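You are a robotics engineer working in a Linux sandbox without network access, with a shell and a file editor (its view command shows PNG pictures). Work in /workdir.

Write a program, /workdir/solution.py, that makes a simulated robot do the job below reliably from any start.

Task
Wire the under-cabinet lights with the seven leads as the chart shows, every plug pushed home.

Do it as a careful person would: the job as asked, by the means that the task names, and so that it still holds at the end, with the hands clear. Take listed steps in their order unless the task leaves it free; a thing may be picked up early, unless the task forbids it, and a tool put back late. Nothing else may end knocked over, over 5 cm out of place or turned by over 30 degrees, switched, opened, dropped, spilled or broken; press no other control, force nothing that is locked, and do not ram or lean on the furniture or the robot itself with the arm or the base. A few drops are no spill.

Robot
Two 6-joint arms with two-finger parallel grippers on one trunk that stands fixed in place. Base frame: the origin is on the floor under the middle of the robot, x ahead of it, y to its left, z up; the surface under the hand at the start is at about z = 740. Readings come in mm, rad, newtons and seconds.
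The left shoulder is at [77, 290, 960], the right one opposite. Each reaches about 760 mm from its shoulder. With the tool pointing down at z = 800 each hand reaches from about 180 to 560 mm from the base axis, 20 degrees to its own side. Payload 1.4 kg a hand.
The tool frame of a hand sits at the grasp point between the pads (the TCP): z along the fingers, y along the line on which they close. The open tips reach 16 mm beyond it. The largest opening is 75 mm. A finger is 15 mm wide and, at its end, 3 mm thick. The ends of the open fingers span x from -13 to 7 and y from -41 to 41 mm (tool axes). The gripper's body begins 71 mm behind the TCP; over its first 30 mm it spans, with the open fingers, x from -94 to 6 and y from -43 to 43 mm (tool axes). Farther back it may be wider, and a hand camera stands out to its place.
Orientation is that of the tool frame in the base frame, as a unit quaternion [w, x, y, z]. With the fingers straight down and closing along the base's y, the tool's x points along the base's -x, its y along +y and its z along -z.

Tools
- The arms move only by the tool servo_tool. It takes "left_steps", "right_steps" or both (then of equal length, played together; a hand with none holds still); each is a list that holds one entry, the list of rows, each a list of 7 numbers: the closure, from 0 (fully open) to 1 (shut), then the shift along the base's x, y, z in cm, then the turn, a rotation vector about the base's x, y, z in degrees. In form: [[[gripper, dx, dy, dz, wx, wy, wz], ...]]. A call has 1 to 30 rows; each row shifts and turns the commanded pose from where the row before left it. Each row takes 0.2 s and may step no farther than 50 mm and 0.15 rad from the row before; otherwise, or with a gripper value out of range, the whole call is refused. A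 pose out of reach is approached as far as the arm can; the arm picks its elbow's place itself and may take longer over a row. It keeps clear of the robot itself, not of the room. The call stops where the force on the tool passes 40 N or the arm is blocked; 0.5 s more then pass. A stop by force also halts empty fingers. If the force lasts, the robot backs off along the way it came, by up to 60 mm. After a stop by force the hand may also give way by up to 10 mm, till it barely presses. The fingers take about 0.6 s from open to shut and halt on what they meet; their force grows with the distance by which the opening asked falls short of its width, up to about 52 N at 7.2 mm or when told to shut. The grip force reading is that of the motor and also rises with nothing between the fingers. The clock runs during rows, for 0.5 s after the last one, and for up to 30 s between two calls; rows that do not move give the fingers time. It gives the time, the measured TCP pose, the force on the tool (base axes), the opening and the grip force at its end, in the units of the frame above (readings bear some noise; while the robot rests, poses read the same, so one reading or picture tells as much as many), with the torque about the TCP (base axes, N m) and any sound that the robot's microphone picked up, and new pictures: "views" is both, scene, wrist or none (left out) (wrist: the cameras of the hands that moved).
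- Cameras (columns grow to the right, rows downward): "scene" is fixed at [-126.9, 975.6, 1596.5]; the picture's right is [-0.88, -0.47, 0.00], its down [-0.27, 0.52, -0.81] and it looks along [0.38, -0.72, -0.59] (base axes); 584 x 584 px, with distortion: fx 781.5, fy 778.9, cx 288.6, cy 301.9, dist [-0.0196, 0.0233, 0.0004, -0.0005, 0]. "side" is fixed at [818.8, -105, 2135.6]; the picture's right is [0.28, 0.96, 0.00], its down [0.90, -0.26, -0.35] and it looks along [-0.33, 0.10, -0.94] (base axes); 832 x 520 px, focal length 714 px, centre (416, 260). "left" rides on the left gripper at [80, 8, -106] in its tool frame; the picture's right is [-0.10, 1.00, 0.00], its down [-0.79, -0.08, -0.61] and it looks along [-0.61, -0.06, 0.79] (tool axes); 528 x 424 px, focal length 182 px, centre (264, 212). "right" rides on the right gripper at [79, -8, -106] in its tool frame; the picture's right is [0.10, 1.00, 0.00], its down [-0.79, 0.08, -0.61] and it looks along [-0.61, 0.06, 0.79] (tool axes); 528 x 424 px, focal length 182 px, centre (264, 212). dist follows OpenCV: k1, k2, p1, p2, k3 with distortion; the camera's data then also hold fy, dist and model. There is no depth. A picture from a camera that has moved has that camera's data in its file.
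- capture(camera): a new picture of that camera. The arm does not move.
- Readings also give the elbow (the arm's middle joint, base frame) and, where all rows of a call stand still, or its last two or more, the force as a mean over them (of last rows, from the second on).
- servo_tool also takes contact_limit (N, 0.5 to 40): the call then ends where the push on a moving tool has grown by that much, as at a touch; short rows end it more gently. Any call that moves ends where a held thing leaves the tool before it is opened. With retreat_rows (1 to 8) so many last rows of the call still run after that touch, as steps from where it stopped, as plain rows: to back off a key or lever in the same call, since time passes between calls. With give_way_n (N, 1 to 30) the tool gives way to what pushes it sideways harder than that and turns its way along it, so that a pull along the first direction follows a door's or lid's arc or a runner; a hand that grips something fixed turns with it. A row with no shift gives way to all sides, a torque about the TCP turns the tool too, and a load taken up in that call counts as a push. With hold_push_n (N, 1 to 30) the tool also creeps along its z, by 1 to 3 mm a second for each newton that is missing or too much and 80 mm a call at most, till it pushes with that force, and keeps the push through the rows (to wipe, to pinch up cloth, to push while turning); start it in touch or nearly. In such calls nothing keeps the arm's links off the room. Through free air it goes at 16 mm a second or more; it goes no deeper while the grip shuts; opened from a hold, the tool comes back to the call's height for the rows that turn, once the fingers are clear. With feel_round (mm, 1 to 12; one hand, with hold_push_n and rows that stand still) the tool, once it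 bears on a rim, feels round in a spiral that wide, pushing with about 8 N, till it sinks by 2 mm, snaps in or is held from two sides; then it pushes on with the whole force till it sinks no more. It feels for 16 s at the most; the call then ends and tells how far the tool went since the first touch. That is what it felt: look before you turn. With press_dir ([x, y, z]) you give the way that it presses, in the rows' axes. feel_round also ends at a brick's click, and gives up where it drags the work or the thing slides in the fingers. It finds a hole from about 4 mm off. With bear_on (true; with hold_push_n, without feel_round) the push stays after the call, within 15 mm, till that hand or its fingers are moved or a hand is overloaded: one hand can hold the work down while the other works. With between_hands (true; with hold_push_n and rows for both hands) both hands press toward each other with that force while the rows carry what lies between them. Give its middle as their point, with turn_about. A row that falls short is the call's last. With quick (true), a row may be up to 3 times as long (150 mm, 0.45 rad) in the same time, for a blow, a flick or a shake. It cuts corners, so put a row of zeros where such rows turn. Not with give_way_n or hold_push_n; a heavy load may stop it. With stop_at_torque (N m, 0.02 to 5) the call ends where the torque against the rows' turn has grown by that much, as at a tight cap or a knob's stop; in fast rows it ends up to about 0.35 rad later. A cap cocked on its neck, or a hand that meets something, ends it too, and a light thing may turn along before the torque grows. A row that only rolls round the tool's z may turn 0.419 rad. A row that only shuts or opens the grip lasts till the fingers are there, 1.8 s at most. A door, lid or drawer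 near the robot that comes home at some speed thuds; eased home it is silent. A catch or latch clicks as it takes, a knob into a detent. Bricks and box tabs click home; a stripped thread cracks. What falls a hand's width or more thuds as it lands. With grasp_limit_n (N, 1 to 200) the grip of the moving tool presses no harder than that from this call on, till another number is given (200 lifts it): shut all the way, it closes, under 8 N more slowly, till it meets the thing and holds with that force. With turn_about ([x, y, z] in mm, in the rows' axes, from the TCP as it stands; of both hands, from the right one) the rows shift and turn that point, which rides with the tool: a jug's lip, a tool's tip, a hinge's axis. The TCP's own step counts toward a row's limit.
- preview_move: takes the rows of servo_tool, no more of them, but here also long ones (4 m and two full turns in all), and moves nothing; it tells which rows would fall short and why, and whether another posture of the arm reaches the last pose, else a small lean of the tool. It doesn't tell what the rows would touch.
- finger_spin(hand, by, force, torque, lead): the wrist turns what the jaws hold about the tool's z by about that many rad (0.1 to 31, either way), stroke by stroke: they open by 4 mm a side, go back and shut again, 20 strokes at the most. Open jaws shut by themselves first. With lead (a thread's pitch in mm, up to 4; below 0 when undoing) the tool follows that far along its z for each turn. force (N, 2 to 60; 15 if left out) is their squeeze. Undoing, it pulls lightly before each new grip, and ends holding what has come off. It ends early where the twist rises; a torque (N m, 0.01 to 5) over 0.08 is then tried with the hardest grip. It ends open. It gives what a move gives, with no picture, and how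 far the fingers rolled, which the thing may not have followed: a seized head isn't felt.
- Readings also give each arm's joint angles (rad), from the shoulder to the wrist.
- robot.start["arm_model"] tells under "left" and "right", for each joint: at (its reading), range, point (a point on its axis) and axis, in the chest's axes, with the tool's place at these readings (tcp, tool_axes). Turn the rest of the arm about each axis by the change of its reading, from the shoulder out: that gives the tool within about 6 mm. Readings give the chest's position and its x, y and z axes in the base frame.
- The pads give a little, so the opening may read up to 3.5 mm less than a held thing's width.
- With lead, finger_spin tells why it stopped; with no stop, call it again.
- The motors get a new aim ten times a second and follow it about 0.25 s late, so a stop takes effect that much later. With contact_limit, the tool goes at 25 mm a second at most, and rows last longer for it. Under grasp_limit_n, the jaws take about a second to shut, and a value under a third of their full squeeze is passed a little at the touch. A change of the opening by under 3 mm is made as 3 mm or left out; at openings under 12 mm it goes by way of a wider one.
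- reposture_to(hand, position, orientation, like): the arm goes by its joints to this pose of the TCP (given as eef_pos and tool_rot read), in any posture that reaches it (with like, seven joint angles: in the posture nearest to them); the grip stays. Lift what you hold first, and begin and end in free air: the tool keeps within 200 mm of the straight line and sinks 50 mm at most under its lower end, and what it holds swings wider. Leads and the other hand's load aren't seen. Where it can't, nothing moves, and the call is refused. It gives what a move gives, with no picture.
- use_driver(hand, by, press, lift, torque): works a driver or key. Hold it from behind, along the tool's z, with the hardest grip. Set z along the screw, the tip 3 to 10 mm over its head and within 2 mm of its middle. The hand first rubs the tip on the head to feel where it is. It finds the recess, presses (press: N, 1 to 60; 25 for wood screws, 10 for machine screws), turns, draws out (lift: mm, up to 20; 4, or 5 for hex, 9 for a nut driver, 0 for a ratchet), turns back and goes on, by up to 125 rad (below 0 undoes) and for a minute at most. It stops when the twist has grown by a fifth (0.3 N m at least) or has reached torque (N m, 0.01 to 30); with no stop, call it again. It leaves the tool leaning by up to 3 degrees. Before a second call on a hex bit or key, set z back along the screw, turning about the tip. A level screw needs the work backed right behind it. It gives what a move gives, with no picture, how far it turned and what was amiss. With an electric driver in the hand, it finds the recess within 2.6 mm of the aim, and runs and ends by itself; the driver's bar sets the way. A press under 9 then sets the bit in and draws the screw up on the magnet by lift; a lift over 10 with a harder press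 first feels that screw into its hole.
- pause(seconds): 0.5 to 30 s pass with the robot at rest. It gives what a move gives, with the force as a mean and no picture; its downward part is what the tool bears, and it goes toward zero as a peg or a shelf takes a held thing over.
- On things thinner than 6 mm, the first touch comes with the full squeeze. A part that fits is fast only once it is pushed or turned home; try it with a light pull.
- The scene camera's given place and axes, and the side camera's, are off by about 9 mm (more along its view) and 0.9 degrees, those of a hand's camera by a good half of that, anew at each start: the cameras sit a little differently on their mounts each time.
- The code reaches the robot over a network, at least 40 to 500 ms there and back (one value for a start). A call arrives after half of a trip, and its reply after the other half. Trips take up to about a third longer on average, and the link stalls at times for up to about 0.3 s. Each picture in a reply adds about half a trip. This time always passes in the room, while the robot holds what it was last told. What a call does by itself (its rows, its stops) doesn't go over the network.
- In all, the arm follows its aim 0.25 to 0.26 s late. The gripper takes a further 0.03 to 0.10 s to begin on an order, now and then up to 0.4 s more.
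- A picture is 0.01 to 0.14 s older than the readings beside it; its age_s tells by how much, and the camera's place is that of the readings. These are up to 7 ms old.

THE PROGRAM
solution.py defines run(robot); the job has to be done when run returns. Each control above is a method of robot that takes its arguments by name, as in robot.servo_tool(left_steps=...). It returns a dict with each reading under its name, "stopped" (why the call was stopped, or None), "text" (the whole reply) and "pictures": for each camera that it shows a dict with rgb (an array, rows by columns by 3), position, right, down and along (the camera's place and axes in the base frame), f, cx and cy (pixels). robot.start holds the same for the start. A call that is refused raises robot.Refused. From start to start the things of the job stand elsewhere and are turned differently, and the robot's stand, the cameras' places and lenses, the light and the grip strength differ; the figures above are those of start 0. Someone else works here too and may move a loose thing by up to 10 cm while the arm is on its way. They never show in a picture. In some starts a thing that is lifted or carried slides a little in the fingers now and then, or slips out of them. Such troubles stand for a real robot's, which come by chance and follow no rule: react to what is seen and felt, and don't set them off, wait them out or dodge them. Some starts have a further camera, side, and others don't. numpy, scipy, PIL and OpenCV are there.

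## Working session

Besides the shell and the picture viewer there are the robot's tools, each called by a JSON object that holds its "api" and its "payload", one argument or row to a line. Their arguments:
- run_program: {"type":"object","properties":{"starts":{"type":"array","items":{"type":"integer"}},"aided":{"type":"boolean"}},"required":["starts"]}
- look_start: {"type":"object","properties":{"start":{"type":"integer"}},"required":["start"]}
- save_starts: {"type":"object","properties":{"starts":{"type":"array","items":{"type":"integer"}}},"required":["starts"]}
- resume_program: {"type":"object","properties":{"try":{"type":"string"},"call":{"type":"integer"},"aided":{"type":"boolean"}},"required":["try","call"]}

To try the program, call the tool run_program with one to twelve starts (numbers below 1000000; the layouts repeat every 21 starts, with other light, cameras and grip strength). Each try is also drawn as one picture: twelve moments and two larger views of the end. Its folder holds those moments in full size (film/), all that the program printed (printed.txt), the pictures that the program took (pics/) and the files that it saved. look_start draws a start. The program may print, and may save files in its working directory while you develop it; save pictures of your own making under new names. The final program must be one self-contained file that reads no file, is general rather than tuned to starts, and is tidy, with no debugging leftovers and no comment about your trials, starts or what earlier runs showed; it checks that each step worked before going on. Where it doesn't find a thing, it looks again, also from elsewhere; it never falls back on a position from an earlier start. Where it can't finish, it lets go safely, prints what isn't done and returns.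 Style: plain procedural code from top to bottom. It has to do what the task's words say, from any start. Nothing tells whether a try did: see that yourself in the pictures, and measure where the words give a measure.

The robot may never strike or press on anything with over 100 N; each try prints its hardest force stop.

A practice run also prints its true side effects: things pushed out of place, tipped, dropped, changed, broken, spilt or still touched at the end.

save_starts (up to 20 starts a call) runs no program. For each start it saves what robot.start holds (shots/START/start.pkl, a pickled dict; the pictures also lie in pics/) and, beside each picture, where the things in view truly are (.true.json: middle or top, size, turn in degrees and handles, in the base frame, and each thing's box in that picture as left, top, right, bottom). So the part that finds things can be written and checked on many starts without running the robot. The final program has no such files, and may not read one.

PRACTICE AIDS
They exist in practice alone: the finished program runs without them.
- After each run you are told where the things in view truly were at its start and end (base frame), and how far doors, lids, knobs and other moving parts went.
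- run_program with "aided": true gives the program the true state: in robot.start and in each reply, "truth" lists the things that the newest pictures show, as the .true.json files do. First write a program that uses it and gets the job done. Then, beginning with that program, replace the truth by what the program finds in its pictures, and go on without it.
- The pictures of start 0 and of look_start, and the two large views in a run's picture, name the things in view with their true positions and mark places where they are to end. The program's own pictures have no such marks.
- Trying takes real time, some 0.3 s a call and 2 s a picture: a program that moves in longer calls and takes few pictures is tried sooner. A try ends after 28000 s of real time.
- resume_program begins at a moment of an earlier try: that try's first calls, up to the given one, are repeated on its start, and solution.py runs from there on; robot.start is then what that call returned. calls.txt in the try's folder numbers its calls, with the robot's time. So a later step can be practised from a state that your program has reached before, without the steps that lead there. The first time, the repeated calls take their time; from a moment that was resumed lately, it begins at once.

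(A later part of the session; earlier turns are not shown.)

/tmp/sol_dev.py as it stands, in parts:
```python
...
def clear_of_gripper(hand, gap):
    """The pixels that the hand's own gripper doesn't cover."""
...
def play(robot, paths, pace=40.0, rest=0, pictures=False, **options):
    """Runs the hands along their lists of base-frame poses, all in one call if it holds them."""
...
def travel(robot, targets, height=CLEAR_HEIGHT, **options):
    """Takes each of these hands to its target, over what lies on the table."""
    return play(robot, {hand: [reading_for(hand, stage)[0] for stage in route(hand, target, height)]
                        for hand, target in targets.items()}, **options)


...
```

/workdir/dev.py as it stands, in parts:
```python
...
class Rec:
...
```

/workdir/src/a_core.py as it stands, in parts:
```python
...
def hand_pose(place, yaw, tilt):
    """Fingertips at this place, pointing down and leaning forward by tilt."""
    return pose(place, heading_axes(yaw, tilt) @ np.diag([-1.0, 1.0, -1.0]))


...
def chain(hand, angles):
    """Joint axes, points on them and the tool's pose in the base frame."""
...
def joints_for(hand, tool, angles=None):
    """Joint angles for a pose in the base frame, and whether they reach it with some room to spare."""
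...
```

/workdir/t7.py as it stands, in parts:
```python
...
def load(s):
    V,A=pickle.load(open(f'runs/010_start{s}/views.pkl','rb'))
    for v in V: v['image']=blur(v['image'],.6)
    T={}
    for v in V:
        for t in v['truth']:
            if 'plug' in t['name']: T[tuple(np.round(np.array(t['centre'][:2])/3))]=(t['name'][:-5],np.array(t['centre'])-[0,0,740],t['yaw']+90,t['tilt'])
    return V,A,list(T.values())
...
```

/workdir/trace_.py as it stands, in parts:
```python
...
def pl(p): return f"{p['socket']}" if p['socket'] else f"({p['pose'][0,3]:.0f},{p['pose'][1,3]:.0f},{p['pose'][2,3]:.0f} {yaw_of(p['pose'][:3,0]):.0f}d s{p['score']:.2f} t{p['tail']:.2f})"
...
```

```bash
cd /workdir; cat src/e_handling.py src/f_plan.py
```

```text
# ---------------------------------------------------------------- looking over the table

def find_batten(robot):
    """Looks at the batten from several poses, which also tells how each arm's readings err."""
    views = {hand: [] for hand in HANDS}
    poses = [(380, 130, 900, 0, 10), (330, 300, 900, 0, -5), (400, 400, 860, 15, 25), (400, 200, 850, -20, 35),
             (330, 330, 930, -30, 0), (360, 160, 880, -10, 15), (380, 260, 860, 20, 20), (300, 200, 900, 0, 20)]
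    for x, y, z, yaw, tilt in poses * 2:
        reply = play(robot, {hand: [hand_pose([x, SIDE[hand] * y, z], SIDE[hand] * yaw, tilt)] for hand in HANDS},
                     rest=1, pictures=True)
        for hand in HANDS:
            views[hand].append(view_from(robot, hand, reply))
            (place_view if ARM[hand]["sightings"] else first_sighting)(views[hand][-1])
        if all(len(ARM[hand]["sightings"]) >= 5 for hand in HANDS):
            if all([measure_fingertips(hand, views[hand]) for hand in HANDS]):
                return True
    return False


def viewpoint(hand, place):
    """A fingertip pose that puts the camera at or near this place, looking down as steeply as the arm allows."""
    inward = unit(np.r_[(from_base(hand, [60, 300 * SIDE[hand], 0]) - place)[:2], 0])
    for back in range(0, 200, 25):
        for tilt in (-20, -10, 0):
            target = hand_pose([0, 0, 0], 0, tilt)
            target[:3, 3] = place + back * inward - (target @ inverse(ARM[hand]["tips"]))[:3, 3]
            if reading_for(hand, target)[2]:
                return target
    return parking(hand)


def survey(robot, turn):
    """Pictures of the whole table from both hands; each turn takes them from slightly other places."""
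    middle = from_base("left", [400, 0, 740])[1]
    rows = {"left": np.linspace(410, middle + 20, 6), "right": np.linspace(middle - 20, -500, 6)}
    stray = np.random.default_rng(turn).uniform(-15, 15, (6, 2))
    order = range(6)
    if sum(abs(tips(hand)[1, 3] - rows[hand][0]) - abs(tips(hand)[1, 3] - rows[hand][-1]) for hand in HANDS) > 0:
        order = reversed(order)
    views = []
    for hand in HANDS:
        set_gap(hand, 75)
    for index in order:
        places = {hand: np.r_[stray[index] + [(-150, -265)[(index + turn) % 2], rows[hand][index]], 220] for hand in HANDS}
        reply = travel(robot, {hand: viewpoint(hand, places[hand]) for hand in HANDS}, rest=1, pictures=True)
        views += [look(robot, hand, reply) for hand in HANDS]
    return views


# ---------------------------------------------------------------- taking a plug up and laying it down

ON_TABLE = np.diag(np.r_[2, 2, 0.5, 0.03, 0.02, 0.07] ** 2)
IN_HAND = np.r_[1.2, 0.5, 1.2, 0.01, 0.04, 0.015]


def grip_pose(plug, grip):
    """Where the fingertips go to take this plug."""
    place = carry_points(plug, [grip["shift"], 0, 0])
    return hand_pose(place + [0, 0, grip["height"] - BODY[2]], yaw_of(plug[:3, 0]) + grip["flip"], grip["tilt"])


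def holds_plug(hand):
    return 11.5 < ARM[hand]["gap"] < 14.6


def let_go(robot, hand, gap=26):
    """Opens the fingers where they are and lifts them clear."""
    set_gap(hand, gap)
    play(robot, {hand: [ARM[hand]["tool"]]}, rest=1)
    now = tips(hand)
    move(robot, hand, shifted(now @ pose([0, 0, -12]), z=max(25, CLEAR_HEIGHT - 10 - now[2, 3])))


def take_up(robot, hand, plug, grip):
    """Grips a lying plug; gives its pose in the fingertips' frame, or None if it isn't held."""
    other = HANDS[hand == "left"]
    set_gap(hand, grip["gap"])
    reply = travel(robot, {hand: shifted(grip_pose(plug["pose"], grip), z=32), other: parking(other)}, rest=1, pictures=True)
    lying, share = fit_plug([look(robot, hand, reply)], plug["pose"], ON_TABLE, plug["colour"], (4, 3, 2, 2))
    if reply["stopped"] or share < 0.3:
        return None
    target = grip_pose(lying, grip)
    move(robot, hand, shifted(target, z=16))
    settle(robot, hand, shifted(target, z=13), 2.0, 2)
    play(robot, {hand: [nudged(ARM[hand]["aim"], offset(target, tips(hand)))]}, pace=8)
    settle(robot, hand, target, 1.2, 2)
    set_gap(hand, 0)
    play(robot, {hand: [ARM[hand]["aim"]]}, rest=2)
    if not holds_plug(hand):
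        let_go(robot, hand, max(26, ARM[hand]["gap"] + 8))
        return None
    held = inverse(tips(hand)) @ lying
    axis = unit(held[:3, 0] * [1, 0, 1])
    across = np.array([0, np.sign(held[1, 1]), 0])
    return pose(held[:3, 3] * [1, 0, 1], np.c_[axis, across, np.cross(axis, across)])


def lay_down(robot, hand, held, place):
    """Lays the held plug on the table at this pose, coming in pin first so that its cable trails."""
    target = place @ inverse(held)
    if not travel(robot, {hand: shifted(target, *(-30 * place[:2, 0]), 30)}, 60, pace=25)["stopped"]:
        move(robot, hand, shifted(target, z=8), shifted(target, z=-1), pace=15)
    let_go(robot, hand)


def check_hold(robot, hand, held, colour, socket):
    """Looks at the held plug against the bare table, and gives its pose in the fingertips' frame anew."""
    target = pose([-85, SOCKETS[socket], 68], heading_axes(0, -25)) @ inverse(held)
    if not reading_for(hand, target)[2]:
        target = pose([-125, SOCKETS[socket], 62], heading_axes(0, -10)) @ inverse(held)
    reply = travel(robot, {hand: target}, 60, pace=25, rest=1, pictures=True)
    if not holds_plug(hand):
        return None
    view = look(robot, hand, reply)
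    guess = tips(hand) @ held
    axes = np.kron(np.eye(2), guess[:3, :3])
    seen, share = fit_plug([view], guess, axes @ np.diag(IN_HAND ** 2) @ axes.T, colour, (5, 3, 2, 2))
    return inverse(tips(hand)) @ seen if share > 0.3 else held


# ---------------------------------------------------------------- pushing a plug home

STIFFNESS = np.array([80, 80, 80, 10, 10, 10.0])
PUSHES = (16, 20, 24, 28, 32)
NEEDED = {}


def press(robot, hand, target, forces):
    """Pushes along x with each force in turn (N). The joints are soft, so each is told to go beyond its
    place by just as much as it yields under that force: the hand then neither tips nor climbs."""
    angles = reading_for(hand, target)[1]
    axes, points, tool = chain(hand, angles)
    yielding = np.cross(axes, carry_points(tool, [7.4, 0, 13.5]) + [0, 0, 4] - points)[:, 0] / 1000 / STIFFNESS
    return play(robot, {hand: [chain(hand, angles + force * yielding)[2] for force in forces]}, pace=45)


def swell(force):
    """Forces that rise to this one, stay about it for a moment and fall off again."""
    rise = list(np.linspace(0, force, int(np.ceil(force / 3.9)) + 1))
    return rise[1:] + [force - 1.5, force] + rise[-2::-1]


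def pin_depth(hand, held, colour):
    return carry_points(tips(hand) @ held, [PIN_END[colour], 0, 0])[0]


def start_pin(robot, hand, held, colour, socket, aside):
    """Sets the pin into the mouth of the socket; gives the hand's pose for that if the socket holds it."""
    mouth = pose([-PIN_END[colour], SOCKETS[socket] + aside[0], SOCKET_Z + aside[1]]) @ inverse(held)
    reply = move(robot, hand, shifted(mouth, -22, 0, 4), shifted(mouth, -12), pace=20, rest=1, pictures=True)
    look(robot, hand, reply)
    if not holds_plug(hand):
        return None
    for standoff, within, tries in ((7, 1.5, 1), (3.5, 0.9, 3)):
        settle(robot, hand, shifted(mouth, -standoff), within, tries)
    play(robot, {hand: [nudged(ARM[hand]["aim"], np.r_[10.0, 0, 0, 0, 0, 0])]}, pace=2.5, rest=1)
    press(robot, hand, shifted(mouth, 2), swell(11.5) + [-2.5, -2.5])
    return mouth if pin_depth(hand, held, colour) > -3 else None


def push_home(robot, hand, held, colour, socket, mouth):
    """Pushes harder and harder till the plug snaps in, and tries it with a light pull."""
    home = shifted(mouth, PIN_END[colour] + SEATED_X)
    for force in [force for force in PUSHES if force >= NEEDED.get(colour, 0)] + [PUSHES[-1]]:
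        reply = press(robot, hand, home, swell(force))
        if not holds_plug(hand):
            return False
        if "heard: snap" in reply["text"]:
            NEEDED[colour] = min(force, NEEDED.get(colour, force))
            press(robot, hand, home, [-2, -4, -4, -4])
            firm = tips(hand)[0, 3] > home[0, 3] - 5
            press(robot, hand, home, [0])
            return firm
    return False


def plug_in(robot, hand, held, colour, socket):
    """Takes the held plug to its socket and pushes it home; where that fails, the plug is laid down again."""
    for aside in [(0, 0), (0, 0), (0, 2.5), (0, -2.5), (2.5, 0), (-2.5, 0)]:
        held = check_hold(robot, hand, held, colour, socket)
        if held is None:
            let_go(robot, hand)
            return False
        mouth = start_pin(robot, hand, held, colour, socket, aside)
        if mouth is not None:
            done = push_home(robot, hand, held, colour, socket, mouth)
            let_go(robot, hand)
            return done
        move(robot, hand, shifted(tips(hand), -25, 0, 20))
    lay_down(robot, hand, held, pose([-100, SOCKETS[socket], BODY[2]]))
    return False


# ---------------------------------------------------------------- what to do next

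TILTS = (35, 40, 30, 45)


def obstacles(scene, plug):
    """Balls (x, y, z, radius) that stand for the cables and for all plugs but this one."""
    balls = [np.zeros((0, 4))]
    for lead in scene["leads"]:
        if lead["path"] is not None:
            path = np.linspace(lead["path"][:-1], lead["path"][1:], 3, endpoint=False).reshape(-1, 3)
            balls.append(np.c_[path, np.full(len(path), 2.0)])
    for other in scene["plugs"]:
        if other is not plug:
            along = np.arange(-22, 23, 2.0)
            balls.append(np.c_[carry_points(other["pose"], np.outer(along, [1, 0, 0])), np.where(np.abs(along) < 8, 7.5, 3.5)])
    return np.vstack(balls)


def room_for(plug, grip, balls):
    """By how much the fingers miss what lies round the plug (mm; below 0 where they'd meet or pinch it)."""
    target = grip_pose(plug, grip)
    along, across, up = ((balls[:, :3] - target[:3, 3]) @ heading_axes(yaw_of(plug[:3, 0]) + grip["flip"])).T
    radius, above = balls[:, 3], np.maximum(up, 0)
    behind = -along - 2 - above * np.tan(np.radians(grip["tilt"]))
    ahead = along - 2 - above * np.tan(np.radians(48 - grip["tilt"]))
    beside = np.abs(across) - grip["gap"] / 2 - 3 - 0.3 * above
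    return np.min(np.max([behind, ahead, beside, -up], 0) - radius, initial=4.0)


def best_grip(plug, balls, tilt, flip=0):
    """The grip at this tilt that leaves the fingers most room."""
    balls = balls[np.linalg.norm(balls[:, :2] - plug[:2, 3], axis=1) < 60]
    grips = [{"tilt": tilt, "flip": flip, "shift": shift, "height": height, "gap": gap}
             for shift in (0, -3, 3, -6, 5) for height in (3, 6.5) for gap in (27, 21)]
    for grip in grips:
        grip["room"] = room_for(plug, grip, balls)
        grip["worth"] = grip["room"] - 0.2 * abs(grip["shift"]) - 0.45 * (grip["height"] - 3) - 0.15 * (27 - grip["gap"])
    return max(grips, key=lambda grip: grip["worth"])


def direct_way(plug, socket, balls):
    """A hand and a grip with which a plug at this pose goes straight to the socket; None if there is none."""
    home = pose([SEATED_X, SOCKETS[socket], SOCKET_Z])
    for hand in sorted(HANDS, key=lambda hand: SIDE[hand] * (from_base(hand, [500, 0, 740])[1] - SOCKETS[socket])):
        for tilt in TILTS:
            if reading_for(hand, hand_pose(home[:3, 3] + [15, 0, -4], 0, tilt))[2]:
                grip = best_grip(plug, balls, tilt)
                if reachable(hand, grip_pose(plug, grip)):
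                    return hand, grip
    return None


def detour(plug, partner, socket, balls):
    """A hand, a grip and a free place for a plug that can't go to its socket from where it lies."""
    lying, ways = plug["pose"], []
    for hand in HANDS:
        for tilt, flip in ((20, 0), (35, 0), (0, 0), (0, 180), (20, 180), (35, 180)):
            grip = best_grip(lying, balls, tilt, flip)
            if reachable(hand, grip_pose(lying, grip)):
                ways.append((hand, grip))
    ways.sort(key=lambda way: -min(way[1]["room"], 1))
    places = []
    for x in (-85, -110, -135, -160):
        for y in np.arange(min(lying[1, 3], SOCKETS[socket]) - 100, max(lying[1, 3], SOCKETS[socket]) + 100, 20):
            for yaw in (0, 25, -25, 50, -50):
                place = pose([x, y, BODY[2]], heading_axes(yaw))
                span = np.linalg.norm(carry_points(place, TAIL) - carry_points(partner["pose"], TAIL))
                if not (partner["socket"] and span > CABLE_LENGTH[plug["colour"]] - 60):
                    room = np.min(np.linalg.norm(balls[:, :2] - place[:2, 3], axis=1) - balls[:, 3], initial=28)
                    places.append((0.02 * abs(y - SOCKETS[socket]) + 0.02 * abs(x + 110) + 0.06 * abs(yaw) - 0.6 * room, place))
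    for _, place in sorted(places, key=lambda entry: entry[0]):
        for hand, grip in ways:
            if reachable(hand, grip_pose(place, grip)):
                if all(direct_way(place @ pose(axes=heading_axes(turn)), socket, balls[:0]) for turn in (20, -20)):
                    return hand, grip, place
                break
    return None


def buried_by(join, plugs):
    """How many of these plugs the loop of a finished join is likely to come to lie on."""
    left, right = SOCKETS[join[1]], SOCKETS[join[2]]
    depth = 38 + (CABLE_LENGTH[join[0]] - 0.6 * (left - right)) / 2.1
    return sum(ramp(plug["pose"][1, 3], right - 40, right) * ramp(-plug["pose"][1, 3], -left - 40, -left)
               * ramp(plug["pose"][0, 3], -depth - 50, -depth) for plug in plugs)


def open_jobs(scene):
    """What could be done now, the most promising first: a loose plug, the other end of its lead, its socket."""
    jobs, loose = [], [plug for plug in scene["plugs"] if not plug["socket"]]
    for colour in COLOURS:
        leads = [lead for lead in scene["leads"] if lead["colour"] == colour]
        waiting = [join for join in JOINS if join[0] == colour and (join[1] in TAKEN) != (join[2] in TAKEN)]
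        for join in waiting:
            for lead in leads:
                for plug, partner in (lead["plugs"], lead["plugs"][::-1]):
                    sure = lead["margin"] > 8 and (lead["cost"] < 80 or scene["complete"][colour])
                    if partner["socket"] in join and sure:
                        jobs.append((-100, plug, partner, join[1] if join[2] in TAKEN else join[2]))
        fresh = [lead for lead in leads if not any(plug["socket"] for plug in lead["plugs"])]
        fresh.sort(key=lambda lead: -sum(plug["pose"][1, 3] for plug in lead["plugs"]))
        joins = [join for join in JOINS if join[0] == colour and join[1] not in TAKEN and join[2] not in TAKEN]
        for lead in fresh if joins and not waiting else ():
            left, right = sorted(lead["plugs"], key=lambda plug: -plug["pose"][1, 3])
            ways = {join: SOCKETS[join[1]] + SOCKETS[join[2]] - left["pose"][1, 3] - right["pose"][1, 3] for join in joins}
            rank = [other is lead for other in fresh].index(True)
            join = joins[rank] if len(fresh) == len(joins) else min(joins, key=lambda join: abs(ways[join]))
            burden = buried_by(join, [plug for plug in loose if plug is not left and plug is not right])
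            burden += 3 * (lead["cost"] >= UNTRACED)
            jobs.append((burden + 0.7 * (ways[join] < 0), left, right, join[1]))
            jobs.append((burden + 0.7 * (ways[join] > 0), right, left, join[2]))
    rated = []
    for burden, plug, partner, socket in jobs:
        room = best_grip(plug["pose"], obstacles(scene, plug), TILTS[0])["room"]
        rated.append((burden + 4 * ramp(-room, -2, 2), plug, partner, socket))
    return [job[1:] for job in sorted(rated, key=lambda job: job[0])]


def work_on(robot, scene, plug, partner, socket):
    """Plugs one plug in, or brings it to where that can be done; False if there is no way to begin."""
    balls = obstacles(scene, plug)
    way = direct_way(plug["pose"], socket, balls) or detour(plug, partner, socket, balls)
    if way is None:
        return False
    hand, grip = way[:2]
    held = take_up(robot, hand, plug, grip)
    if held is not None and len(way) == 3:
        lay_down(robot, hand, held, way[2])
        plug["pose"] = way[2]
    elif held is not None and plug_in(robot, hand, held, plug["colour"], socket):
        TAKEN[socket] = plug["colour"]
        plug.update(seated_plug(socket))
    return True


def run(robot):
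    set_up_arms(robot.start)
    TAKEN.clear()
    if not find_batten(robot):
        print("Not done: the batten with the lights wasn't found; no lead is plugged in.")
        return
    wire_up(robot)


def wire_up(robot, leads=()):
    for turn in range(45):
        if len(TAKEN) == 2 * len(JOINS):
            break
        scene = read_scene(survey(robot, turn), leads)
        leads = scene["leads"]
        for job in open_jobs(scene):
            if work_on(robot, scene, *job):
                break
    travel(robot, {hand: parking(hand) for hand in HANDS})
    for colour, first, second in JOINS:
        if first not in TAKEN or second not in TAKEN:
            print(f"Not done: the {colour} lead from {first} to {second}.")
```

```bash
cd /workdir; ls runs; cat runs/011_start11/log.txt | cut -c1-260; cat dev.py t9.py
```

```text
002_start0
003_start11
003_start3
003_start7
004_start11
005_start11
006_start11
007_start11
008_start11
009_start11
010_start0
010_start1
010_start10
010_start2
010_start4
010_start5
010_start6
010_start8
011_start11
011_start5
[11 24s] SCENE 1  whi (-139,-56,7 19d s1.44 t0.62)-(-161,-1,7 23d s1.40 t0.50) c19 m4 | whi (-142,-117,7 -18d s1.37 t0.52)-(-163,-172,7 -20d s1.32 t0.52) c18 m4 | bla (-56,-247,6 10d s1.31 t0.33)-(-61,92,6 2d s0.92 t0.15) c110 m999
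[11 24s] JOB white (-130,320,7 26d s1.44 t0.33) -> 1 IN
[12 30s]     fit share 0.76 moved [-0.1, 0.1, -0.1, -0.5, 0.0, 0.4] [-130.1, 320.2, 6.6] ypr [26.0, -0.4, 0.0] truth [-110.9, 318.0, 7.0] (26.0, 90)
[16 34s]     settled 1.0 [-0.4, -0.2, -1.0]
[17 36s]   take left {'tilt': 35.0, 'flip': 0.0, 'shift': 0.0, 'height': 3.0, 'gap': 27.0, 'room': 4.0, 'worth': 4.0} gap 13.1 [-3.1, -0.0, -3.9] ang 35.4
[18 38s]     fit share 0.73 moved [0.2, 0.1, 0.1, -0.0, -0.3, -0.0] [-86.8, 374.1, 69.1] ypr [0.0, -24.5, 0.2] truth [-68.1, 371.9, 70.0] (1.0, 66)
[22 42s]     settled 0.5 [0.1, 0.4, 0.3]
[23 44s]     touch pin [2.5, 0.3, -0.0] ypr [0.3, -0.8, -0.2] F [-2.5, 0.8, 0.8] gap 13.1
[24 47s]     press 11.5 -2.5 pin [4.2, 2.6, 0.0] ypr [0.0, 0.4, 0.3] F [3.9, -0.2, -2.8] gap 13.1
[25 50s]   !  heard: snap
[25 50s]     press 16.0 0.0 pin [8.9, 1.6, -0.2] ypr [0.0, 0.7, 0.2] F [-2.5, -1.0, 3.4] gap 13.1
[26 52s]     press -2 -4 pin [7.6, 2.4, -0.7] ypr [-0.1, -0.0, 0.3] F [2.1, 0.3, 2.6] gap 13.1
[27 52s]     press 0 0 pin [9.2, 0.4, 0.2] ypr [-0.2, 0.4, 0.2] F [-2.3, -0.6, 3.3] gap 13.1
[29 54s]   plug_in 1 IN ok
[35 68s] SCENE 2  whi (-95,271,7 -37d s1.26 t0.52)-1 IN c18 m234
[35 68s] JOB white (-95,271,7 -37d s1.26 t0.52) -> 2 OUT
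[36 75s]     fit share 0.71 moved [0.4, 0.1, -0.0, 0.7, -0.2, -1.3] [-94.4, 271.5, 6.9] ypr [-38.0, -0.6, -0.3] truth [-74.8, 269.4, 7.0] (-37.0, 90)
[40 78s]     settled 0.8 [-0.0, 0.7, -0.5]
[41 80s]   take left {'tilt': 35.0, 'flip': 0.0, 'shift': 0.0, 'height': 3.0, 'gap': 27.0, 'room': 4.0, 'worth': 4.0} gap 13.1 [-2.0, -0.0, -3.6] ang 35.6
[42 83s]     fit share 0.77 moved [0.4, 0.2, -0.1, -0.0, 0.3, -0.1] [-85.4, 239.2, 67.0] ypr [-0.4, -25.0, -0.0] truth [-65.9, 237.3, 67.0] (0.0, 66)
[46 87s]     settled 0.8 [-0.1, -0.0, -0.8]
[47 89s]     touch pin [1.6, 0.5, 0.4] ypr [-0.1, -0.4, -0.1] F [-4.5, 0.1, 3.6] gap 13.1
[48 92s]     press 11.5 -2.5 pin [2.3, -1.4, 0.1] ypr [-0.2, 0.1, -0.1] F [1.5, 0.3, 1.4] gap 13.1
[49 95s]     press 16.0 0.0 pin [3.9, -0.8, 0.2] ypr [-0.3, -0.0, -0.2] F [-0.3, 0.2, 2.2] gap 13.1
[50 98s]     press 20.0 0.0 pin [4.9, -0.7, 0.5] ypr [-0.3, -0.4, -0.1] F [-1.0, -0.5, 0.3] gap 13.1
[51 102s]   !  heard: snap
[51 102s]     press 24.0 0.0 pin [8.6, -0.8, 0.8] ypr [-0.3, 0.7, -0.2] F [-0.9, 0.2, 1.7] gap 13.1
[52 104s]     press -2 -4 pin [7.5, -1.1, -0.1] ypr [-0.4, 0.3, -0.1] F [2.5, 0.4, 1.9] gap 13.1
[53 105s]     press 0 0 pin [8.6, -1.1, 0.6] ypr [-0.1, 0.6, -0.2] F [-1.1, 0.2, -1.0] gap 13.1
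[55 106s]   plug_in 2 OUT ok
[61 119s] SCENE 3  
[61 119s] JOB white (-72,-457,7 -22d s1.23 t0.31) -> 4 OUT
[62 126s]     fit share 0.90 moved [-0.5, -0.1, 0.2, -1.3, 0.1, -2.7] [-72.8, -456.9, 7.1] ypr [-24.7, 1.8, -1.6] 
[65 129s]     settled 0.8 [-0.4, 0.7, 0.2]
[66 130s]   take right {'tilt': 35.0, 'flip': 0.0, 'shift': 0.0, 'height': 3.0, 'gap': 27.0, 'room': 4.0, 'worth': 4.0} gap 13.1 [-3.6, -0.0, -2.7] ang 33.2
[67 133s]     fit share 0.45 moved [0.4, -0.1, -0.1, 0.0, 0.9, 0.1] [-84.2, -368.8, 68.9] ypr [-0.3, -25.8, -0.2] 
[70 136s]     settled 0.3 [0.1, 0.2, -0.2]
[71 138s]     touch pin [2.2, 0.3, 1.2] ypr [-0.2, -0.7, 0.2] F [-4.5, -1.0, 1.7] gap 13.1
[72 141s]     press 11.5 -2.5 pin [4.4, -1.6, 1.0] ypr [-0.3, 0.4, -0.2] F [0.8, 0.0, 0.9] gap 13.1
[73 144s]   !  heard: snap
[73 144s]     press 16.0 0.0 pin [8.9, -1.0, 1.1] ypr [-0.6, 0.3, 0.1] F [-1.3, 1.1, 2.7] gap 13.1
[74 145s]     press -2 -4 pin [7.9, -0.2, 0.6] ypr [-0.5, -0.3, -0.1] F [2.1, -1.0, 1.5] gap 13.1
[75 146s]     press 0 0 pin [9.2, 0.0, 1.7] ypr [-0.3, -0.1, 0.1] F [0.4, -1.1, 0.5] gap 13.1
[77 148s]   plug_in 4 OUT ok
import sys,pickle,time; sys.path.insert(0,'/workdir')
import numpy as np, cv2, build
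np.set_printoptions(suppress=True,linewidth=200,precision=2)
S=build.module(); globals().update({k:v for k,v in S.__dict__.items() if k[0]!='_'})
class Rec:
    def __init__(s,robot): s.r=robot; s.start=robot.start; s.Refused=robot.Refused; s.log=[('start',{},robot.start)]; s.n=0
    def __getattr__(s,k):
        f=getattr(s.r,k)
        def g(**a):
            r=f(**a); s.n+=1; s.log.append((k,a,r)); s.last=r; return r
        return g
def boot(robot):
    set_up_arms(robot.start); V={h:[] for h in HANDS}
    for k,(x,y,z,yaw,tilt) in enumerate([(380,130,900,0,10),(330,300,900,0,-5),(400,400,860,15,25),(400,200,850,-20,35),(330,330,930,-30,0)]):
        r=play(robot,{h:[hand_pose([x,SIDE[h]*y,z],SIDE[h]*yaw,tilt)] for h in HANDS},rest=1,pictures=True)
        for h in HANDS:
            v=view_from(robot,h,r); V[h].append(v)
            if not ARM[h]['sightings']: first_sighting(v)
            else: place_view(v)
    for h in HANDS: print(h,[v['matched'] for v in V[h]],measure_fingertips(h,V[h]),ARM[h]['errors'][:3])
    return V
def snap(robot): pickle.dump((ARM,dict(TAKEN)),open(f'state{robot.n}.pkl','wb')); print('snap',robot.n)
def restore(robot,path):
    a,t=pickle.load(open(path,'rb')); ARM.update(a); TAKEN.update(t)
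def tplugs(r,b):
    return [(t['name'],np.array(t['centre'])-[*b,740],t['yaw']+90,t['tilt']) for t in r['truth'] if 'plug' in t['name']]
def say(robot,h,tag=''):
    r=robot.last; print(robot.n,tag,'t',r.get('t'),'tips',tips(h)[:3,3],'aim-tool',offset(ARM[h]['aim'],ARM[h]['tool'])[:3],'F',r[h+'_contact_force'],'gap',r[h+'_finger_gap'],r[h+'_grip_force'],r['stopped'],{k:v for k,v in r.items() if not any(s in k for s in('left','right','chest','pictures','text','truth','stopped')) and k!='t'})
from t7 import *
ims=[]
for s in map(int,sys.argv[1:]):
    V,A,T=load(s); vol,w=lead_volume(V); t=time.time()
    top=(vol*(1-LEVELS/150)[:,None,None,None]).max(0); im=np.clip(top@np.array([[255,255,255],[255,90,0],[0,0,255.]]),0,255)*.6
    im=cv2.resize(im.astype(np.uint8),None,fx=2,fy=2); px=lambda p:np.rint(cells_of(p)*2+.5).astype(np.int32)
    for c,n in zip(COLOURS,(10,2,2)):
        P=find_plugs(V,vol,c,n); C=cable_costs(vol,c); W=[follow_cable(C,p['pose'],[q['pose'] for q in P]) for p in P]
        M=np.array([[min(x[0],150) for x in w] for w in W]); M=np.minimum(M,M.T); tot,pairs=best_pairs(M,list(range(len(P))))
        print(s,c,len(P),'minscore %.2f'%min(p['score'] for p in P),end=' ')
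        for k,(a,b) in enumerate(pairs):
            path=min(W[a][b],W[b][a],key=lambda x:x[0])[1]; alt=min([M[i,j] for i in(a,b) for j in range(len(P)) if j not in(a,b)],default=0)
            print('| %.0f %.0f alt %.0f L%.0f z%.0f'%(W[a][b][0],W[b][a][0],alt,np.linalg.norm(np.diff(path,axis=0),axis=1).sum(),path[:,2].max()),end=' ')
            cv2.polylines(im,[px(path)],False,[(0,255,0),(0,255,255),(255,0,255),(255,255,0),(0,128,255)][k],1)
        print()
        for p in P: cv2.line(im,*map(tuple,px(carry_points(p['pose'],[(0,0,0),(22,0,0)])).tolist()),(0,0,255),2)
    print('  time',time.time()-t); ims.append(im[::-1,::-1][30:,40:-40])
cv2.imwrite('v/a.png',np.vstack(ims[:4])); 
if ims[4:]: cv2.imwrite('v/b.png',np.vstack(ims[4:]))
```

View /workdir/runs/011_start11/scene01.png

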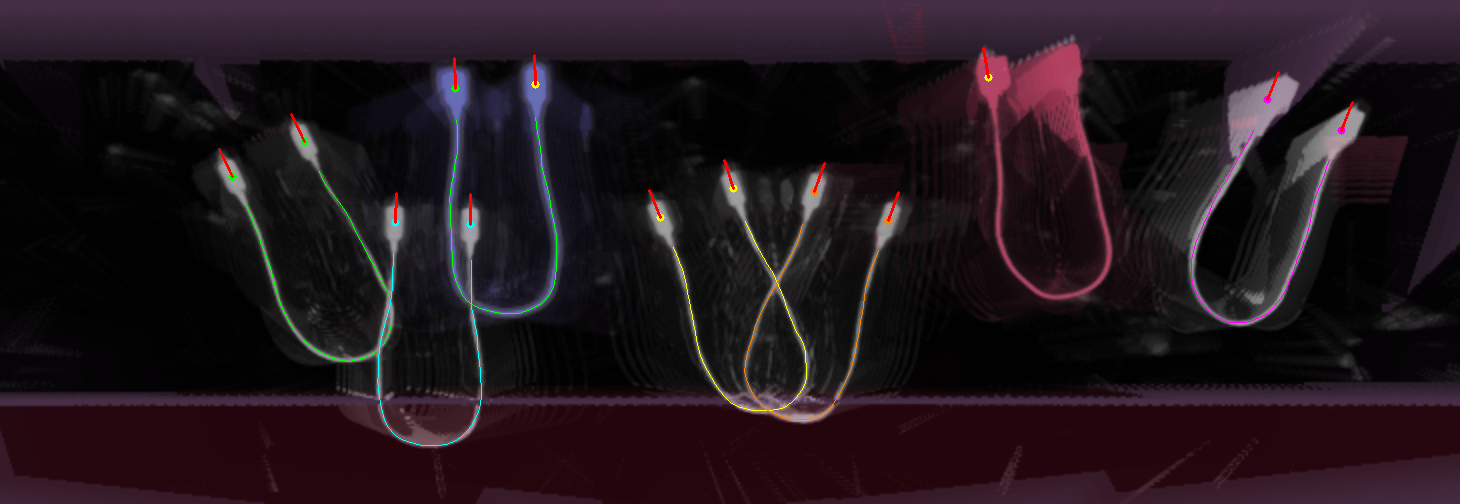

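```bash
cd /workdir; cat > sc.py <<'E'
"""offline helpers for saved scenes"""
from trace_ import *
def load_scene(path):
    V,tk,earlier,A=pickle.load(open(path,'rb')); ARM.update(A); TAKEN.clear(); TAKEN.update(tk)
    for v in V:
        v['image']=cv2.imdecode(v['image'],1).astype(np.float32); v['clear']=clear_of_gripper(v['hand'],v['gap'])
    return V,earlier
def brief(scene):
    return ''.join(c[:3]+'? ' for c in COLOURS if not scene['complete'][c])+' | '.join(f"{l['colour'][:3]} {pl(l['plugs'][0])}-{pl(l['plugs'][1])} c{l['cost']:.0f} m{min(l['margin'],999):.0f}" for l in scene['leads'])
E
cat > t10.py <<'E'
from sc import *
V,e=load_scene('runs/011_start11/scene01.pkl')
for v in V: print(v['hand'],v['camera'][:3,3],v['camera'][:3,2])
ims=[np.clip(v['image']*(0.6+0.4*v['clear'][...,None]),0,255).astype(np.uint8)[::-1,::-1,::-1] for v in V if v['hand']=='right']
cv2.imwrite('v/a.png',np.vstack([np.hstack(ims[:3]),np.hstack(ims[3:])]))
E
python t10.py
```

```text
left [-146.11  403.42  221.2 ] [ 0.31 -0.06 -0.95]
right [-147.62  -36.24  223.05] [ 0.62  0.07 -0.78]
left [-278.64  317.08  219.59] [ 0.3  -0.06 -0.95]
right [-278.36 -135.57  219.43] [ 0.31  0.06 -0.95]
left [-141.32  265.54  221.01] [ 0.31 -0.05 -0.95]
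right [-140.4  -207.91  222.12] [ 0.31  0.06 -0.95]
left [-263.52  179.77  218.74] [ 0.3  -0.05 -0.95]
right [-260.7  -302.65  218.92] [ 0.3   0.06 -0.95]
left [-148.37  106.83  218.71] [ 0.31 -0.06 -0.95]
right [-148.65 -391.25  222.54] [ 0.31  0.06 -0.95]
left [-254.13   -4.14  217.5 ] [ 0.29 -0.06 -0.95]
right [-254.06 -514.55  218.41] [ 0.3   0.06 -0.95]
```

View /workdir/v/a.png

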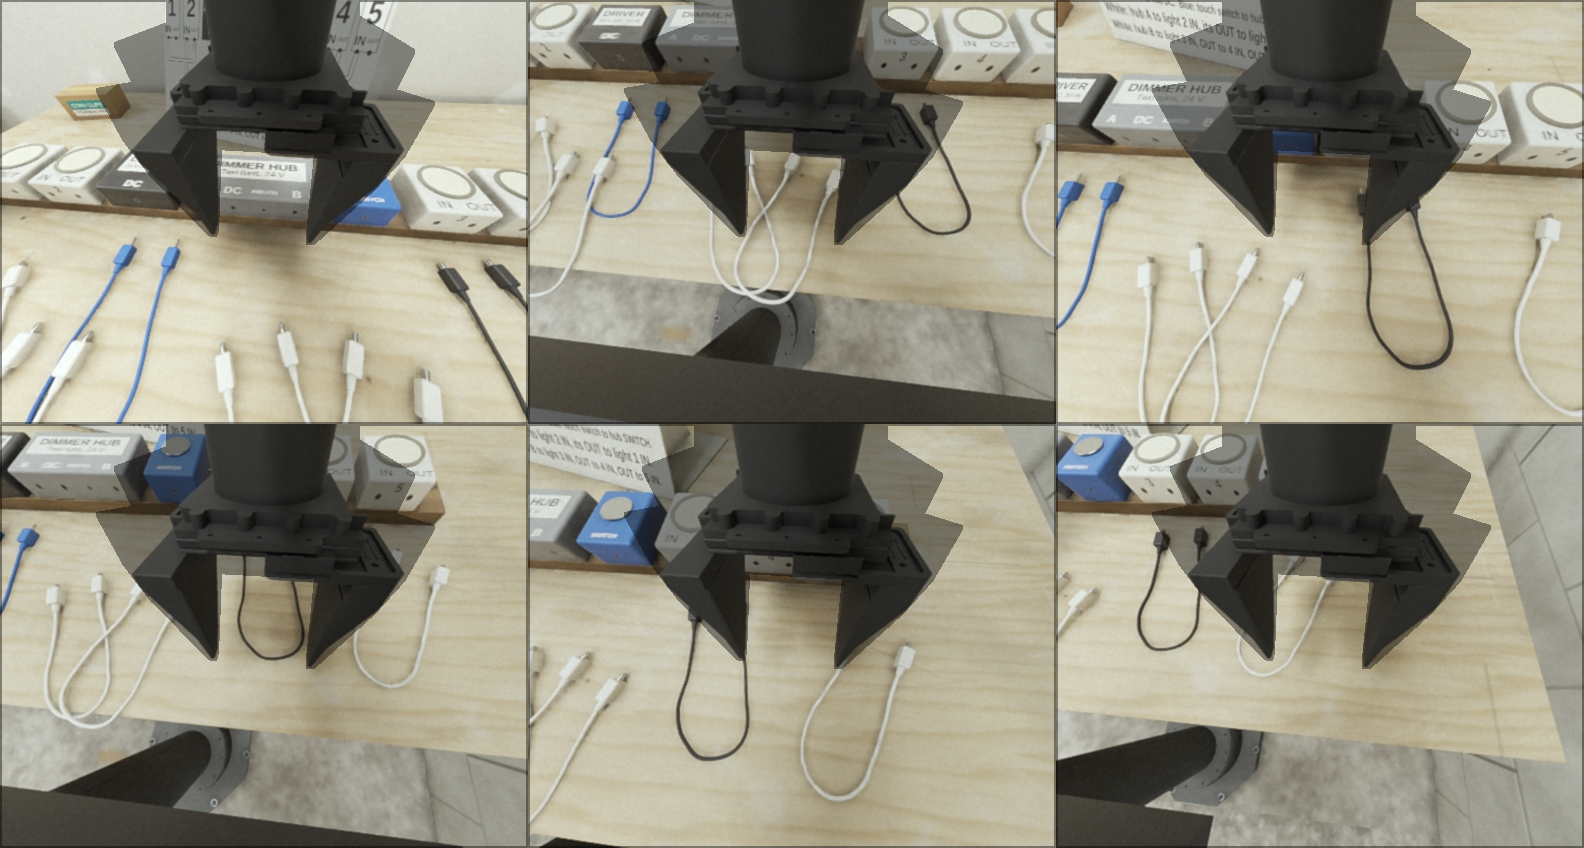

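```bash
cd /workdir; cat runs/011_start5/log.txt | cut -c1-170 | grep -v 'fit share\|press -2\|press 0'; head -c 1500 runs/011_start5/calls.txt
```

```text
[11 23s] SCENE 1  bla (-167,-264,7 -2d s1.42 t0.57)-(-169,-324,6 -2d s1.29 t0.33) c110 m999
[11 23s] JOB white (-158,331,7 -23d s1.31 t0.55) -> 1 IN
[15 32s]     settled 0.3 [-0.1, -0.3, 0.2]
[16 34s]   take left {'tilt': 35.0, 'flip': 0.0, 'shift': 0.0, 'height': 3.0, 'gap': 27.0, 'room': 4.0, 'worth': 4.0} gap 12.9 [-1.4, 0.0, -3.3] ang 35.5
[22 41s]     settled 1.2 [-0.8, -0.1, -0.9]
[23 43s]     touch pin [0.6, -0.4, -0.9] ypr [-0.3, -0.9, -0.2] F [-2.9, 0.1, 1.3] gap 12.9
[24 45s]     press 11.5 -2.5 pin [2.4, 1.4, 0.6] ypr [-0.1, -0.1, 0.0] F [3.1, 1.5, 1.3] gap 12.9
[25 48s]     press 16.0 0.0 pin [6.7, 0.3, 1.2] ypr [0.0, -0.4, 0.1] F [0.2, 0.8, 1.4] gap 12.9
[26 52s]   !  heard: snap
[26 52s]     press 20.0 0.0 pin [8.8, 0.8, 0.9] ypr [0.2, 0.2, 0.0] F [-2.3, -0.4, 2.8] gap 12.9
[30 56s]   plug_in 1 IN ok
[36 69s] SCENE 2  whi (-170,271,7 -75d s1.23 t0.29)-1 IN c18 m190 | bla (-169,-324,6 -2d s1.37 t0.24)-(-166,-263,6 -2d s1.09 t0.61) c110 m999
[36 69s] JOB white (-170,271,7 -75d s1.23 t0.29) -> 2 OUT
[40 79s]     settled 0.9 [-0.7, 0.4, 0.5]
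[41 80s]   take left {'tilt': 35.0, 'flip': 0.0, 'shift': 0.0, 'height': 3.0, 'gap': 27.0, 'room': 4.0, 'worth': 4.0} gap 13.2 [-2.1, 0.0, -3.1] ang 34.6
[47 89s]     settled 0.6 [0.3, -0.2, -0.4]
[48 91s]     touch pin [-0.8, 1.3, -4.7] ypr [0.2, -1.3, 0.3] F [-1.3, 0.9, 0.0] gap 12.9
[49 93s]     press 11.5 -2.5 pin [-15.1, 2.4, -11.2] ypr [-0.4, -4.0, 1.0] F [-0.1, 0.2, 0.8] gap 12.9
[49 93s]   MISSED
[56 101s]     settled 0.9 [0.7, 0.1, 0.6]
[57 102s]     touch pin [0.9, 0.7, 1.2] ypr [0.1, -1.1, 0.4] F [-1.7, -0.3, 2.6] gap 12.9
[58 105s]     press 11.5 -2.5 pin [3.1, -0.7, 1.1] ypr [-0.2, -0.3, 0.0] F [2.7, 0.0, -2.0] gap 12.9
[59 108s]   !  heard: snap
[59 108s]     press 20.0 0.0 pin [8.4, 0.5, 1.1] ypr [-0.1, -0.2, -0.0] F [-2.1, -0.3, 3.1] gap 12.9
[63 112s]   plug_in 2 OUT ok
[69 125s] SCENE 3  bla (-167,-264,7 -2d s1.33 t0.57)-(-169,-324,6 -2d s1.23 t0.55) c110 m999
[69 125s] JOB white (-75,-381,7 -31d s1.42 t0.55) -> 5 IN
[74 135s]     settled 1.2 [0.8, -0.4, 0.9]
[75 136s]   take right {'tilt': 35.0, 'flip': 0.0, 'shift': 0.0, 'height': 3.0, 'gap': 27.0, 'room': 4.0, 'worth': 4.0} gap 12.9 [-1.0, -0.0, -3.1] ang 34.7
[80 143s]     settled 0.4 [0.2, 0.2, 0.3]
[81 144s]     touch pin [-1.0, 0.2, -4.3] ypr [-0.1, -1.7, 0.1] F [-2.0, 0.5, 0.3] gap 12.9
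[82 147s]     press 11.5 -2.5 pin [-14.2, 2.2, -11.2] ypr [-0.3, -3.8, 0.8] F [-0.3, 0.5, -0.1] gap 12.9
[82 147s]   MISSED
[89 154s]     settled 0.8 [-0.2, -0.8, -0.1]
[90 156s]     touch pin [-0.6, 0.9, -0.9] ypr [-0.0, -1.3, 0.4] F [-2.2, -0.5, 1.4] gap 12.9
[91 158s]     press 11.5 -2.5 pin [1.4, -1.7, 1.8] ypr [-0.1, 0.3, 0.2] F [1.8, -0.6, 3.1] gap 12.9
[92 162s]     press 20.0 0.0 pin [4.1, -0.6, 2.5] ypr [-0.1, -0.0, 0.5] F [-0.2, -0.6, 2.9] gap 12.9
[93 165s]   ! stopped in row 11 (right hand): the arm was blocked; the commanded pose is now the measured one
[93 165s]     press 24.0 0.0 pin [5.6, 0.1, 2.4] ypr [0.2, -0.3, 0.0] F [1.0, 0.0, -3.5] gap 12.9
[94 167s]   ! stopped in row 10 (right hand): the arm was blocked (hand on something outside); the commanded pose is now the measured one heard: snap
[94 167s]     press 28.0 0.0 pin [7.0, 0.4, 2.4] ypr [0.1, -0.8, -0.3] F [-0.3, -0.2, -2.2] gap 12.9
[98 171s]   plug_in 5 IN ok
1 1.6 s servo_tool
2 3.9 s servo_tool
3 5.8 s servo_tool
4 7.9 s servo_tool
5 9.8 s servo_tool
6 12.5 s servo_tool
7 14.6 s servo_tool
8 16.8 s servo_tool
9 18.9 s servo_tool
10 21.1 s servo_tool
11 23.2 s servo_tool
12 29.7 s servo_tool
13 30.6 s servo_tool
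14 31.3 s servo_tool
15 32.3 s servo_tool
16 33.7 s servo_tool
17 36.0 s servo_tool
18 37.9 s servo_tool
19 38.7 s servo_tool
20 39.5 s servo_tool
21 40.2 s servo_tool
22 41.0 s servo_tool
23 42.6 s servo_tool
24 45.1 s servo_tool
25 48.3 s servo_tool
26 51.7 s servo_tool
27 53.1 s servo_tool
28 53.8 s servo_tool
29 54.8 s servo_tool
30 55.8 s servo_tool
31 58.5 s servo_tool
32 60.6 s servo_tool
33 62.8 s servo_tool
34 64.9 s servo_tool
35 67.0 s servo_tool
36 69.1 s servo_tool
37 76.4 s servo_tool
38 77.3 s servo_tool
39 78.2 s servo_tool
40 79.1 s servo_tool
41 80.5 s servo_tool
42 84.3 s servo_tool
43 86.2 s servo_tool
44 87.0 s servo_tool
45 87.7 s servo_tool
46 88.5 s servo_tool
47 89.3 s servo_tool
48 90.8 s servo_tool
49 93.4 s servo_tool
50 94.2 s servo_tool
51 95.8 s servo_tool
52 97.6 s servo_tool
53 98.4 s servo_tool
54 99.2 s servo_tool
55 100.0 s servo_tool
56 100.7 s servo_tool
57 102.3 s servo_tool
58 104.9 s servo_tool
59 108.5 s servo_tool
60 109.8 s servo_tool
61 110.6 s servo_tool
62 111.5 s servo_tool
63 112.3 s servo_tool
64 114.7 s servo_tool
65 116.9 s servo_tool
66 119.0 s servo_tool
67 121.2 s servo_tool
68 122.8 s servo_tool
69 124.7 s servo_tool
70 131.2 s servo_tool
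71 132.1 s servo_tool
72 132
```

```bash
cd /workdir; ls runs/011_start5/pics | head -80 | tr '\n' ' '; ls runs/011_start5
```

```text
000_left.json 000_left.png 000_right.json 000_right.png 000_scene.json 000_scene.png 000_side.json 000_side.png 001_left.json 001_left.png 001_right.json 001_right.png 002_left.json 002_left.png 002_right.json 002_right.png 003_left.json 003_left.png 003_right.json 003_right.png 005_left.json 005_left.png 005_right.json 005_right.png 006_left.json 006_left.png 006_right.json 006_right.png 007_left.json 007_left.png 007_right.json 007_right.png 009_left.json 009_left.png 009_right.json 009_right.png 010_left.json 010_left.png 010_right.json 010_right.png 011_left.json 011_left.png 011_right.json 011_right.png 013_left.json 013_left.png 013_right.json 013_right.png 014_left.json 014_left.png 014_right.json 014_right.png 015_left.json 015_left.png 015_right.json 015_right.png 021_left.json 021_left.png 023_left.json 023_left.png 039_left.json 039_left.png 039_right.json 039_right.png 040_left.json 040_left.png 040_right.json 040_right.png 042_left.json 042_left.png 042_right.json 042_right.png 043_left.json 043_left.png 043_right.json 043_right.png 044_left.json 044_left.png 044_right.json 044_right.png calls.txt
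film
film.png
log.txt
pics
printed.txt
scene01.pkl
scene01.png
scene02.pkl
scene02.png
scene03.pkl
scene03.png
solution.py
state30.pkl
state5.pkl
state63.pkl
state98.pkl
```

```bash
cd /workdir; cat > solution.py <<'E'
import sys; sys.path.insert(0,'/workdir')
from dev import *
def run(robot):
    robot=Rec(robot); ARM.update(pickle.load(open('/workdir/runs/011_start5/state30.pkl','rb'))[0])
    base={'left':hand_pose([-55,238,41],0,35),'right':hand_pose([-55,-424,41],0,35)}
    travel(robot,base,pace=20)
    rng=np.random.default_rng(0); L=[]
    def rec(tag):
        L.append((tag,{h:(joints_for(h,ARM[h]['aim'],ARM[h]['angles'])[0],joints_for(h,ARM[h]['tool'],ARM[h]['angles'])[0],ARM[h]['angles'],ARM[h]['aim'],ARM[h]['tool']) for h in HANDS}))
    rec('start')
    q0={h:joints_for(h,ARM[h]['aim'],ARM[h]['angles'])[0] for h in HANDS}
    for rest in (0,2):
        for k in [1,2,3,4,3.5,3,2.5,2,1.5,1,0.5,0,-2,-4,-3,-2,-1,0,1,2]:
            play(robot,{h:[chain(h,q0[h]+0.008*k*np.array([1,1,1,1,1,1]))[2]] for h in HANDS},rest=rest); rec((k,rest))
    pickle.dump(L,open('L.pkl','wb')); print(robot.last['left_tool_rot'],robot.last['left_eef_pos'])
E
```

```text
(no output)
```

{"api": "resume_program", "payload": {
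  "try": "011_start5",
  "call": 30
}}

```text
start 5: the program ran to its end; ended at 98 s after 41 calls; force stops 0; side effects: none; picture: runs/012_start5/film.png
truly, at the start (base frame, mm): white lead middle [298.0, 297.0, 743.0]; white plug middle [402.0, 286.0, 747.0], turned -113.0 degrees; white plug middle [379.0, 231.0, 747.0], turned -113.0 degrees; white lead middle [352.0, 158.0, 743.0]; white plug middle [458.0, 151.0, 747.0], turned -110.0 degrees; white plug middle [437.0, 95.0, 747.0], turned -110.0 degrees; blue lead middle [368.0, 10.0, 743.0]; blue plug middle [477.0, 24.0, 747.0], turned -99.0 degrees; blue plug middle [468.0, -35.0, 747.0], turned -99.0 degrees; white lead middle [380.0, -97.0, 743.0]; white plug middle [483.0, -77.0, 747.0], turned -96.0 degrees; white plug middle [477.0, -137.0, 747.0], turned -96.0 degrees; white lead middle [300.0, -172.0, 743.0]; white plug middle [386.0, -110.0, 747.0], turned -70.0 degrees; white plug middle [406.0, -166.0, 747.0], turned -71.0 degrees; black lead middle [288.0, -334.0, 743.0]
truly, at the end (base frame, mm): white lead middle [412.0, 342.0, 754.0]; white plug middle [546.0, 330.0, 782.0], turned -90.0 degrees; white plug middle [390.0, 225.0, 747.0], turned -164.0 degrees; white lead middle [352.0, 158.0, 743.0]; white plug middle [458.0, 151.0, 747.0], turned -110.0 degrees; white plug middle [437.0, 95.0, 747.0], turned -110.0 degrees; blue lead middle [368.0, 10.0, 743.0]; blue plug middle [477.0, 24.0, 747.0], turned -99.0 degrees; blue plug middle [468.0, -35.0, 747.0], turned -99.0 degrees; white lead middle [380.0, -97.0, 743.0]; white plug middle [483.0, -77.0, 747.0], turned -96.0 degrees; white plug middle [477.0, -137.0, 747.0], turned -96.0 degrees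; white lead middle [300.0, -172.0, 743.0]; white plug middle [386.0, -110.0, 747.0], turned -70.0 degrees; white plug middle [406.0, -166.0, 747.0], turned -71.0 degrees; black lead middle [288.0, -334.0, 743.0]
[0.276, 0.008, 0.961, 0.0] [492.6, 191.1, 783.8]
```

```bash
cd /workdir; cat > t11.py <<'E'
import pickle,numpy as np
np.set_printoptions(suppress=True,linewidth=200,precision=1)
L=pickle.load(open('runs/012_start5/L.pkl','rb'))
for tag,d in L[:31]:
    print(str(tag).ljust(9),*[np.rint(1000*(d[h][0]-d[h][1])).astype(int) for h in d],'|',np.rint(1000*(d['left'][1]-L[0][1]['left'][1])).astype(int))
E
python t11.py
```

```text
start     [ -1   2  15 -15  -3   0] [-1  6 -4  2 -3  6] | [0 0 0 0 0 0]
(1, 0)    [ 2  3  9 -7  2  5] [ 1  7 -7 10  3  2] | [ 5  6 14  0  4  3]
(2, 0)    [  6   4   9 -10   1   7] [ 2  4 -4  7  6  5] | [ 9 13 22 11 13  9]
(3, 0)    [ 3  1  9 -8 -1  5] [  1   8 -12  18   1   1] | [20 24 30 16 23 19]
(4, 0)    [ 3  2 11 -6  3 10] [ 4  7 -8 14  4  8] | [29 32 36 23 27 22]
(3.5, 0)  [  3  -2   9 -13  -1   2] [ 2  2 -5  6  1  5] | [24 31 33 26 26 26]
(3, 0)    [  0  -6  11 -19   0  -2] [  0  -1 -12   8  -1   0] | [23 31 28 27 21 26]
(2.5, 0)  [ -1  -8  11 -17  -3  -2] [ -3  -4 -10   9  -4  -4] | [20 30 24 22 20 22]
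(2, 0)    [ 2 -5  5 -9  2 -3] [  2  -3 -11  10   3   3] | [14 23 26 10 11 19]
(1.5, 0)  [  0  -8   7 -12  -3   2] [ 0 -5 -9  4  2 -1] | [12 21 20  9 12 10]
(1, 0)    [  2  -9   8 -14   1   1] [  1  -2 -11   7   1  -2] | [ 5 19 15  6  4  7]
(0.5, 0)  [ -4  -9   4 -10  -6  -1] [-2 -4 -8  2 -5 -3] | [ 7 14 15 -1  7  5]
(0, 0)    [  1 -10   9 -13  -1  -4] [  1  -3 -10   3   3  -1] | [-2 12  6 -3 -1  4]
(-2, 0)   [  4  -7   7 -10   5   4] [  3   0 -14  10   4   2] | [-21  -7  -8 -21 -24 -20]
(-4, 0)   [ 5 -5  2 -8  3  7] [  2  -1 -16   7   3  -5] | [-37 -26 -19 -40 -38 -39]
(-3, 0)   [5 4 2 0 2 3] [ 5  6 -9  5  4 -1] | [-30 -26 -11 -39 -29 -27]
(-2, 0)   [3 8 1 1 0 4] [ 0 10 -6  5  1  5] | [-20 -23  -2 -32 -19 -20]
(-1, 0)   [ 4  8  1  1  4 10] [ -1   8 -10  10   0  -1] | [-13 -14   6 -24 -15 -19]
(0, 0)    [ 2  6 -2  5 -3  2] [  4  10 -14  16   6   3] | [ -3  -5  17 -20   1  -2]
(1, 0)    [ 1  6  1 -3 -3  5] [  3  10 -12  15   2   0] | [ 6  4 22 -4  8  3]
(2, 0)    [ 5  3  7 -2  4  1] [ 2  8 -6  3  3  2] | [10 15 24  2 10 15]
(1, 2)    [-1 -5  2 -4 -3  2] [-1  1 -7  1  0 -4] | [ 8 15 21 -3  9  6]
(2, 2)    [ 3  3  6 -5  3  6] [ 3  8 -9 12  3  2] | [12 15 25  5 10 10]
(3, 2)    [ 2  4  5 -1  0  0] [ 3  3 -4  6  4  6] | [21 22 34 10 22 24]
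(4, 2)    [ 2  7 -1 -1  4  4] [ 2  4 -5 11  1  5] | [30 27 48 18 26 27]
(3.5, 2)  [  0   3   5 -11  -3   1] [ 0 -1 -7  8 -2  1] | [27 27 38 23 28 26]
(3, 2)    [ -2  -2   7 -12  -6   0] [-2 -4 -5  3 -5 -2] | [25 27 32 20 27 24]
(2.5, 2)  [  1  -5   5 -11  -3  -3] [ 0 -4 -7  4  2  2] | [19 27 30 15 21 22]
(2, 2)    [  0  -8   7 -14  -2  -6] [-2 -4 -8  6 -5 -3] | [15 26 24 15 15 22]
(1.5, 2)  [  0 -10  10 -15  -4   3] [-2 -5 -6  0 -4 -6] | [11 24 17 12 13  9]
(1, 2)    [  2  -7   7 -13  -1   2] [-2 -6 -6  1 -3  1] | [ 5 17 16  5  6  6]
```

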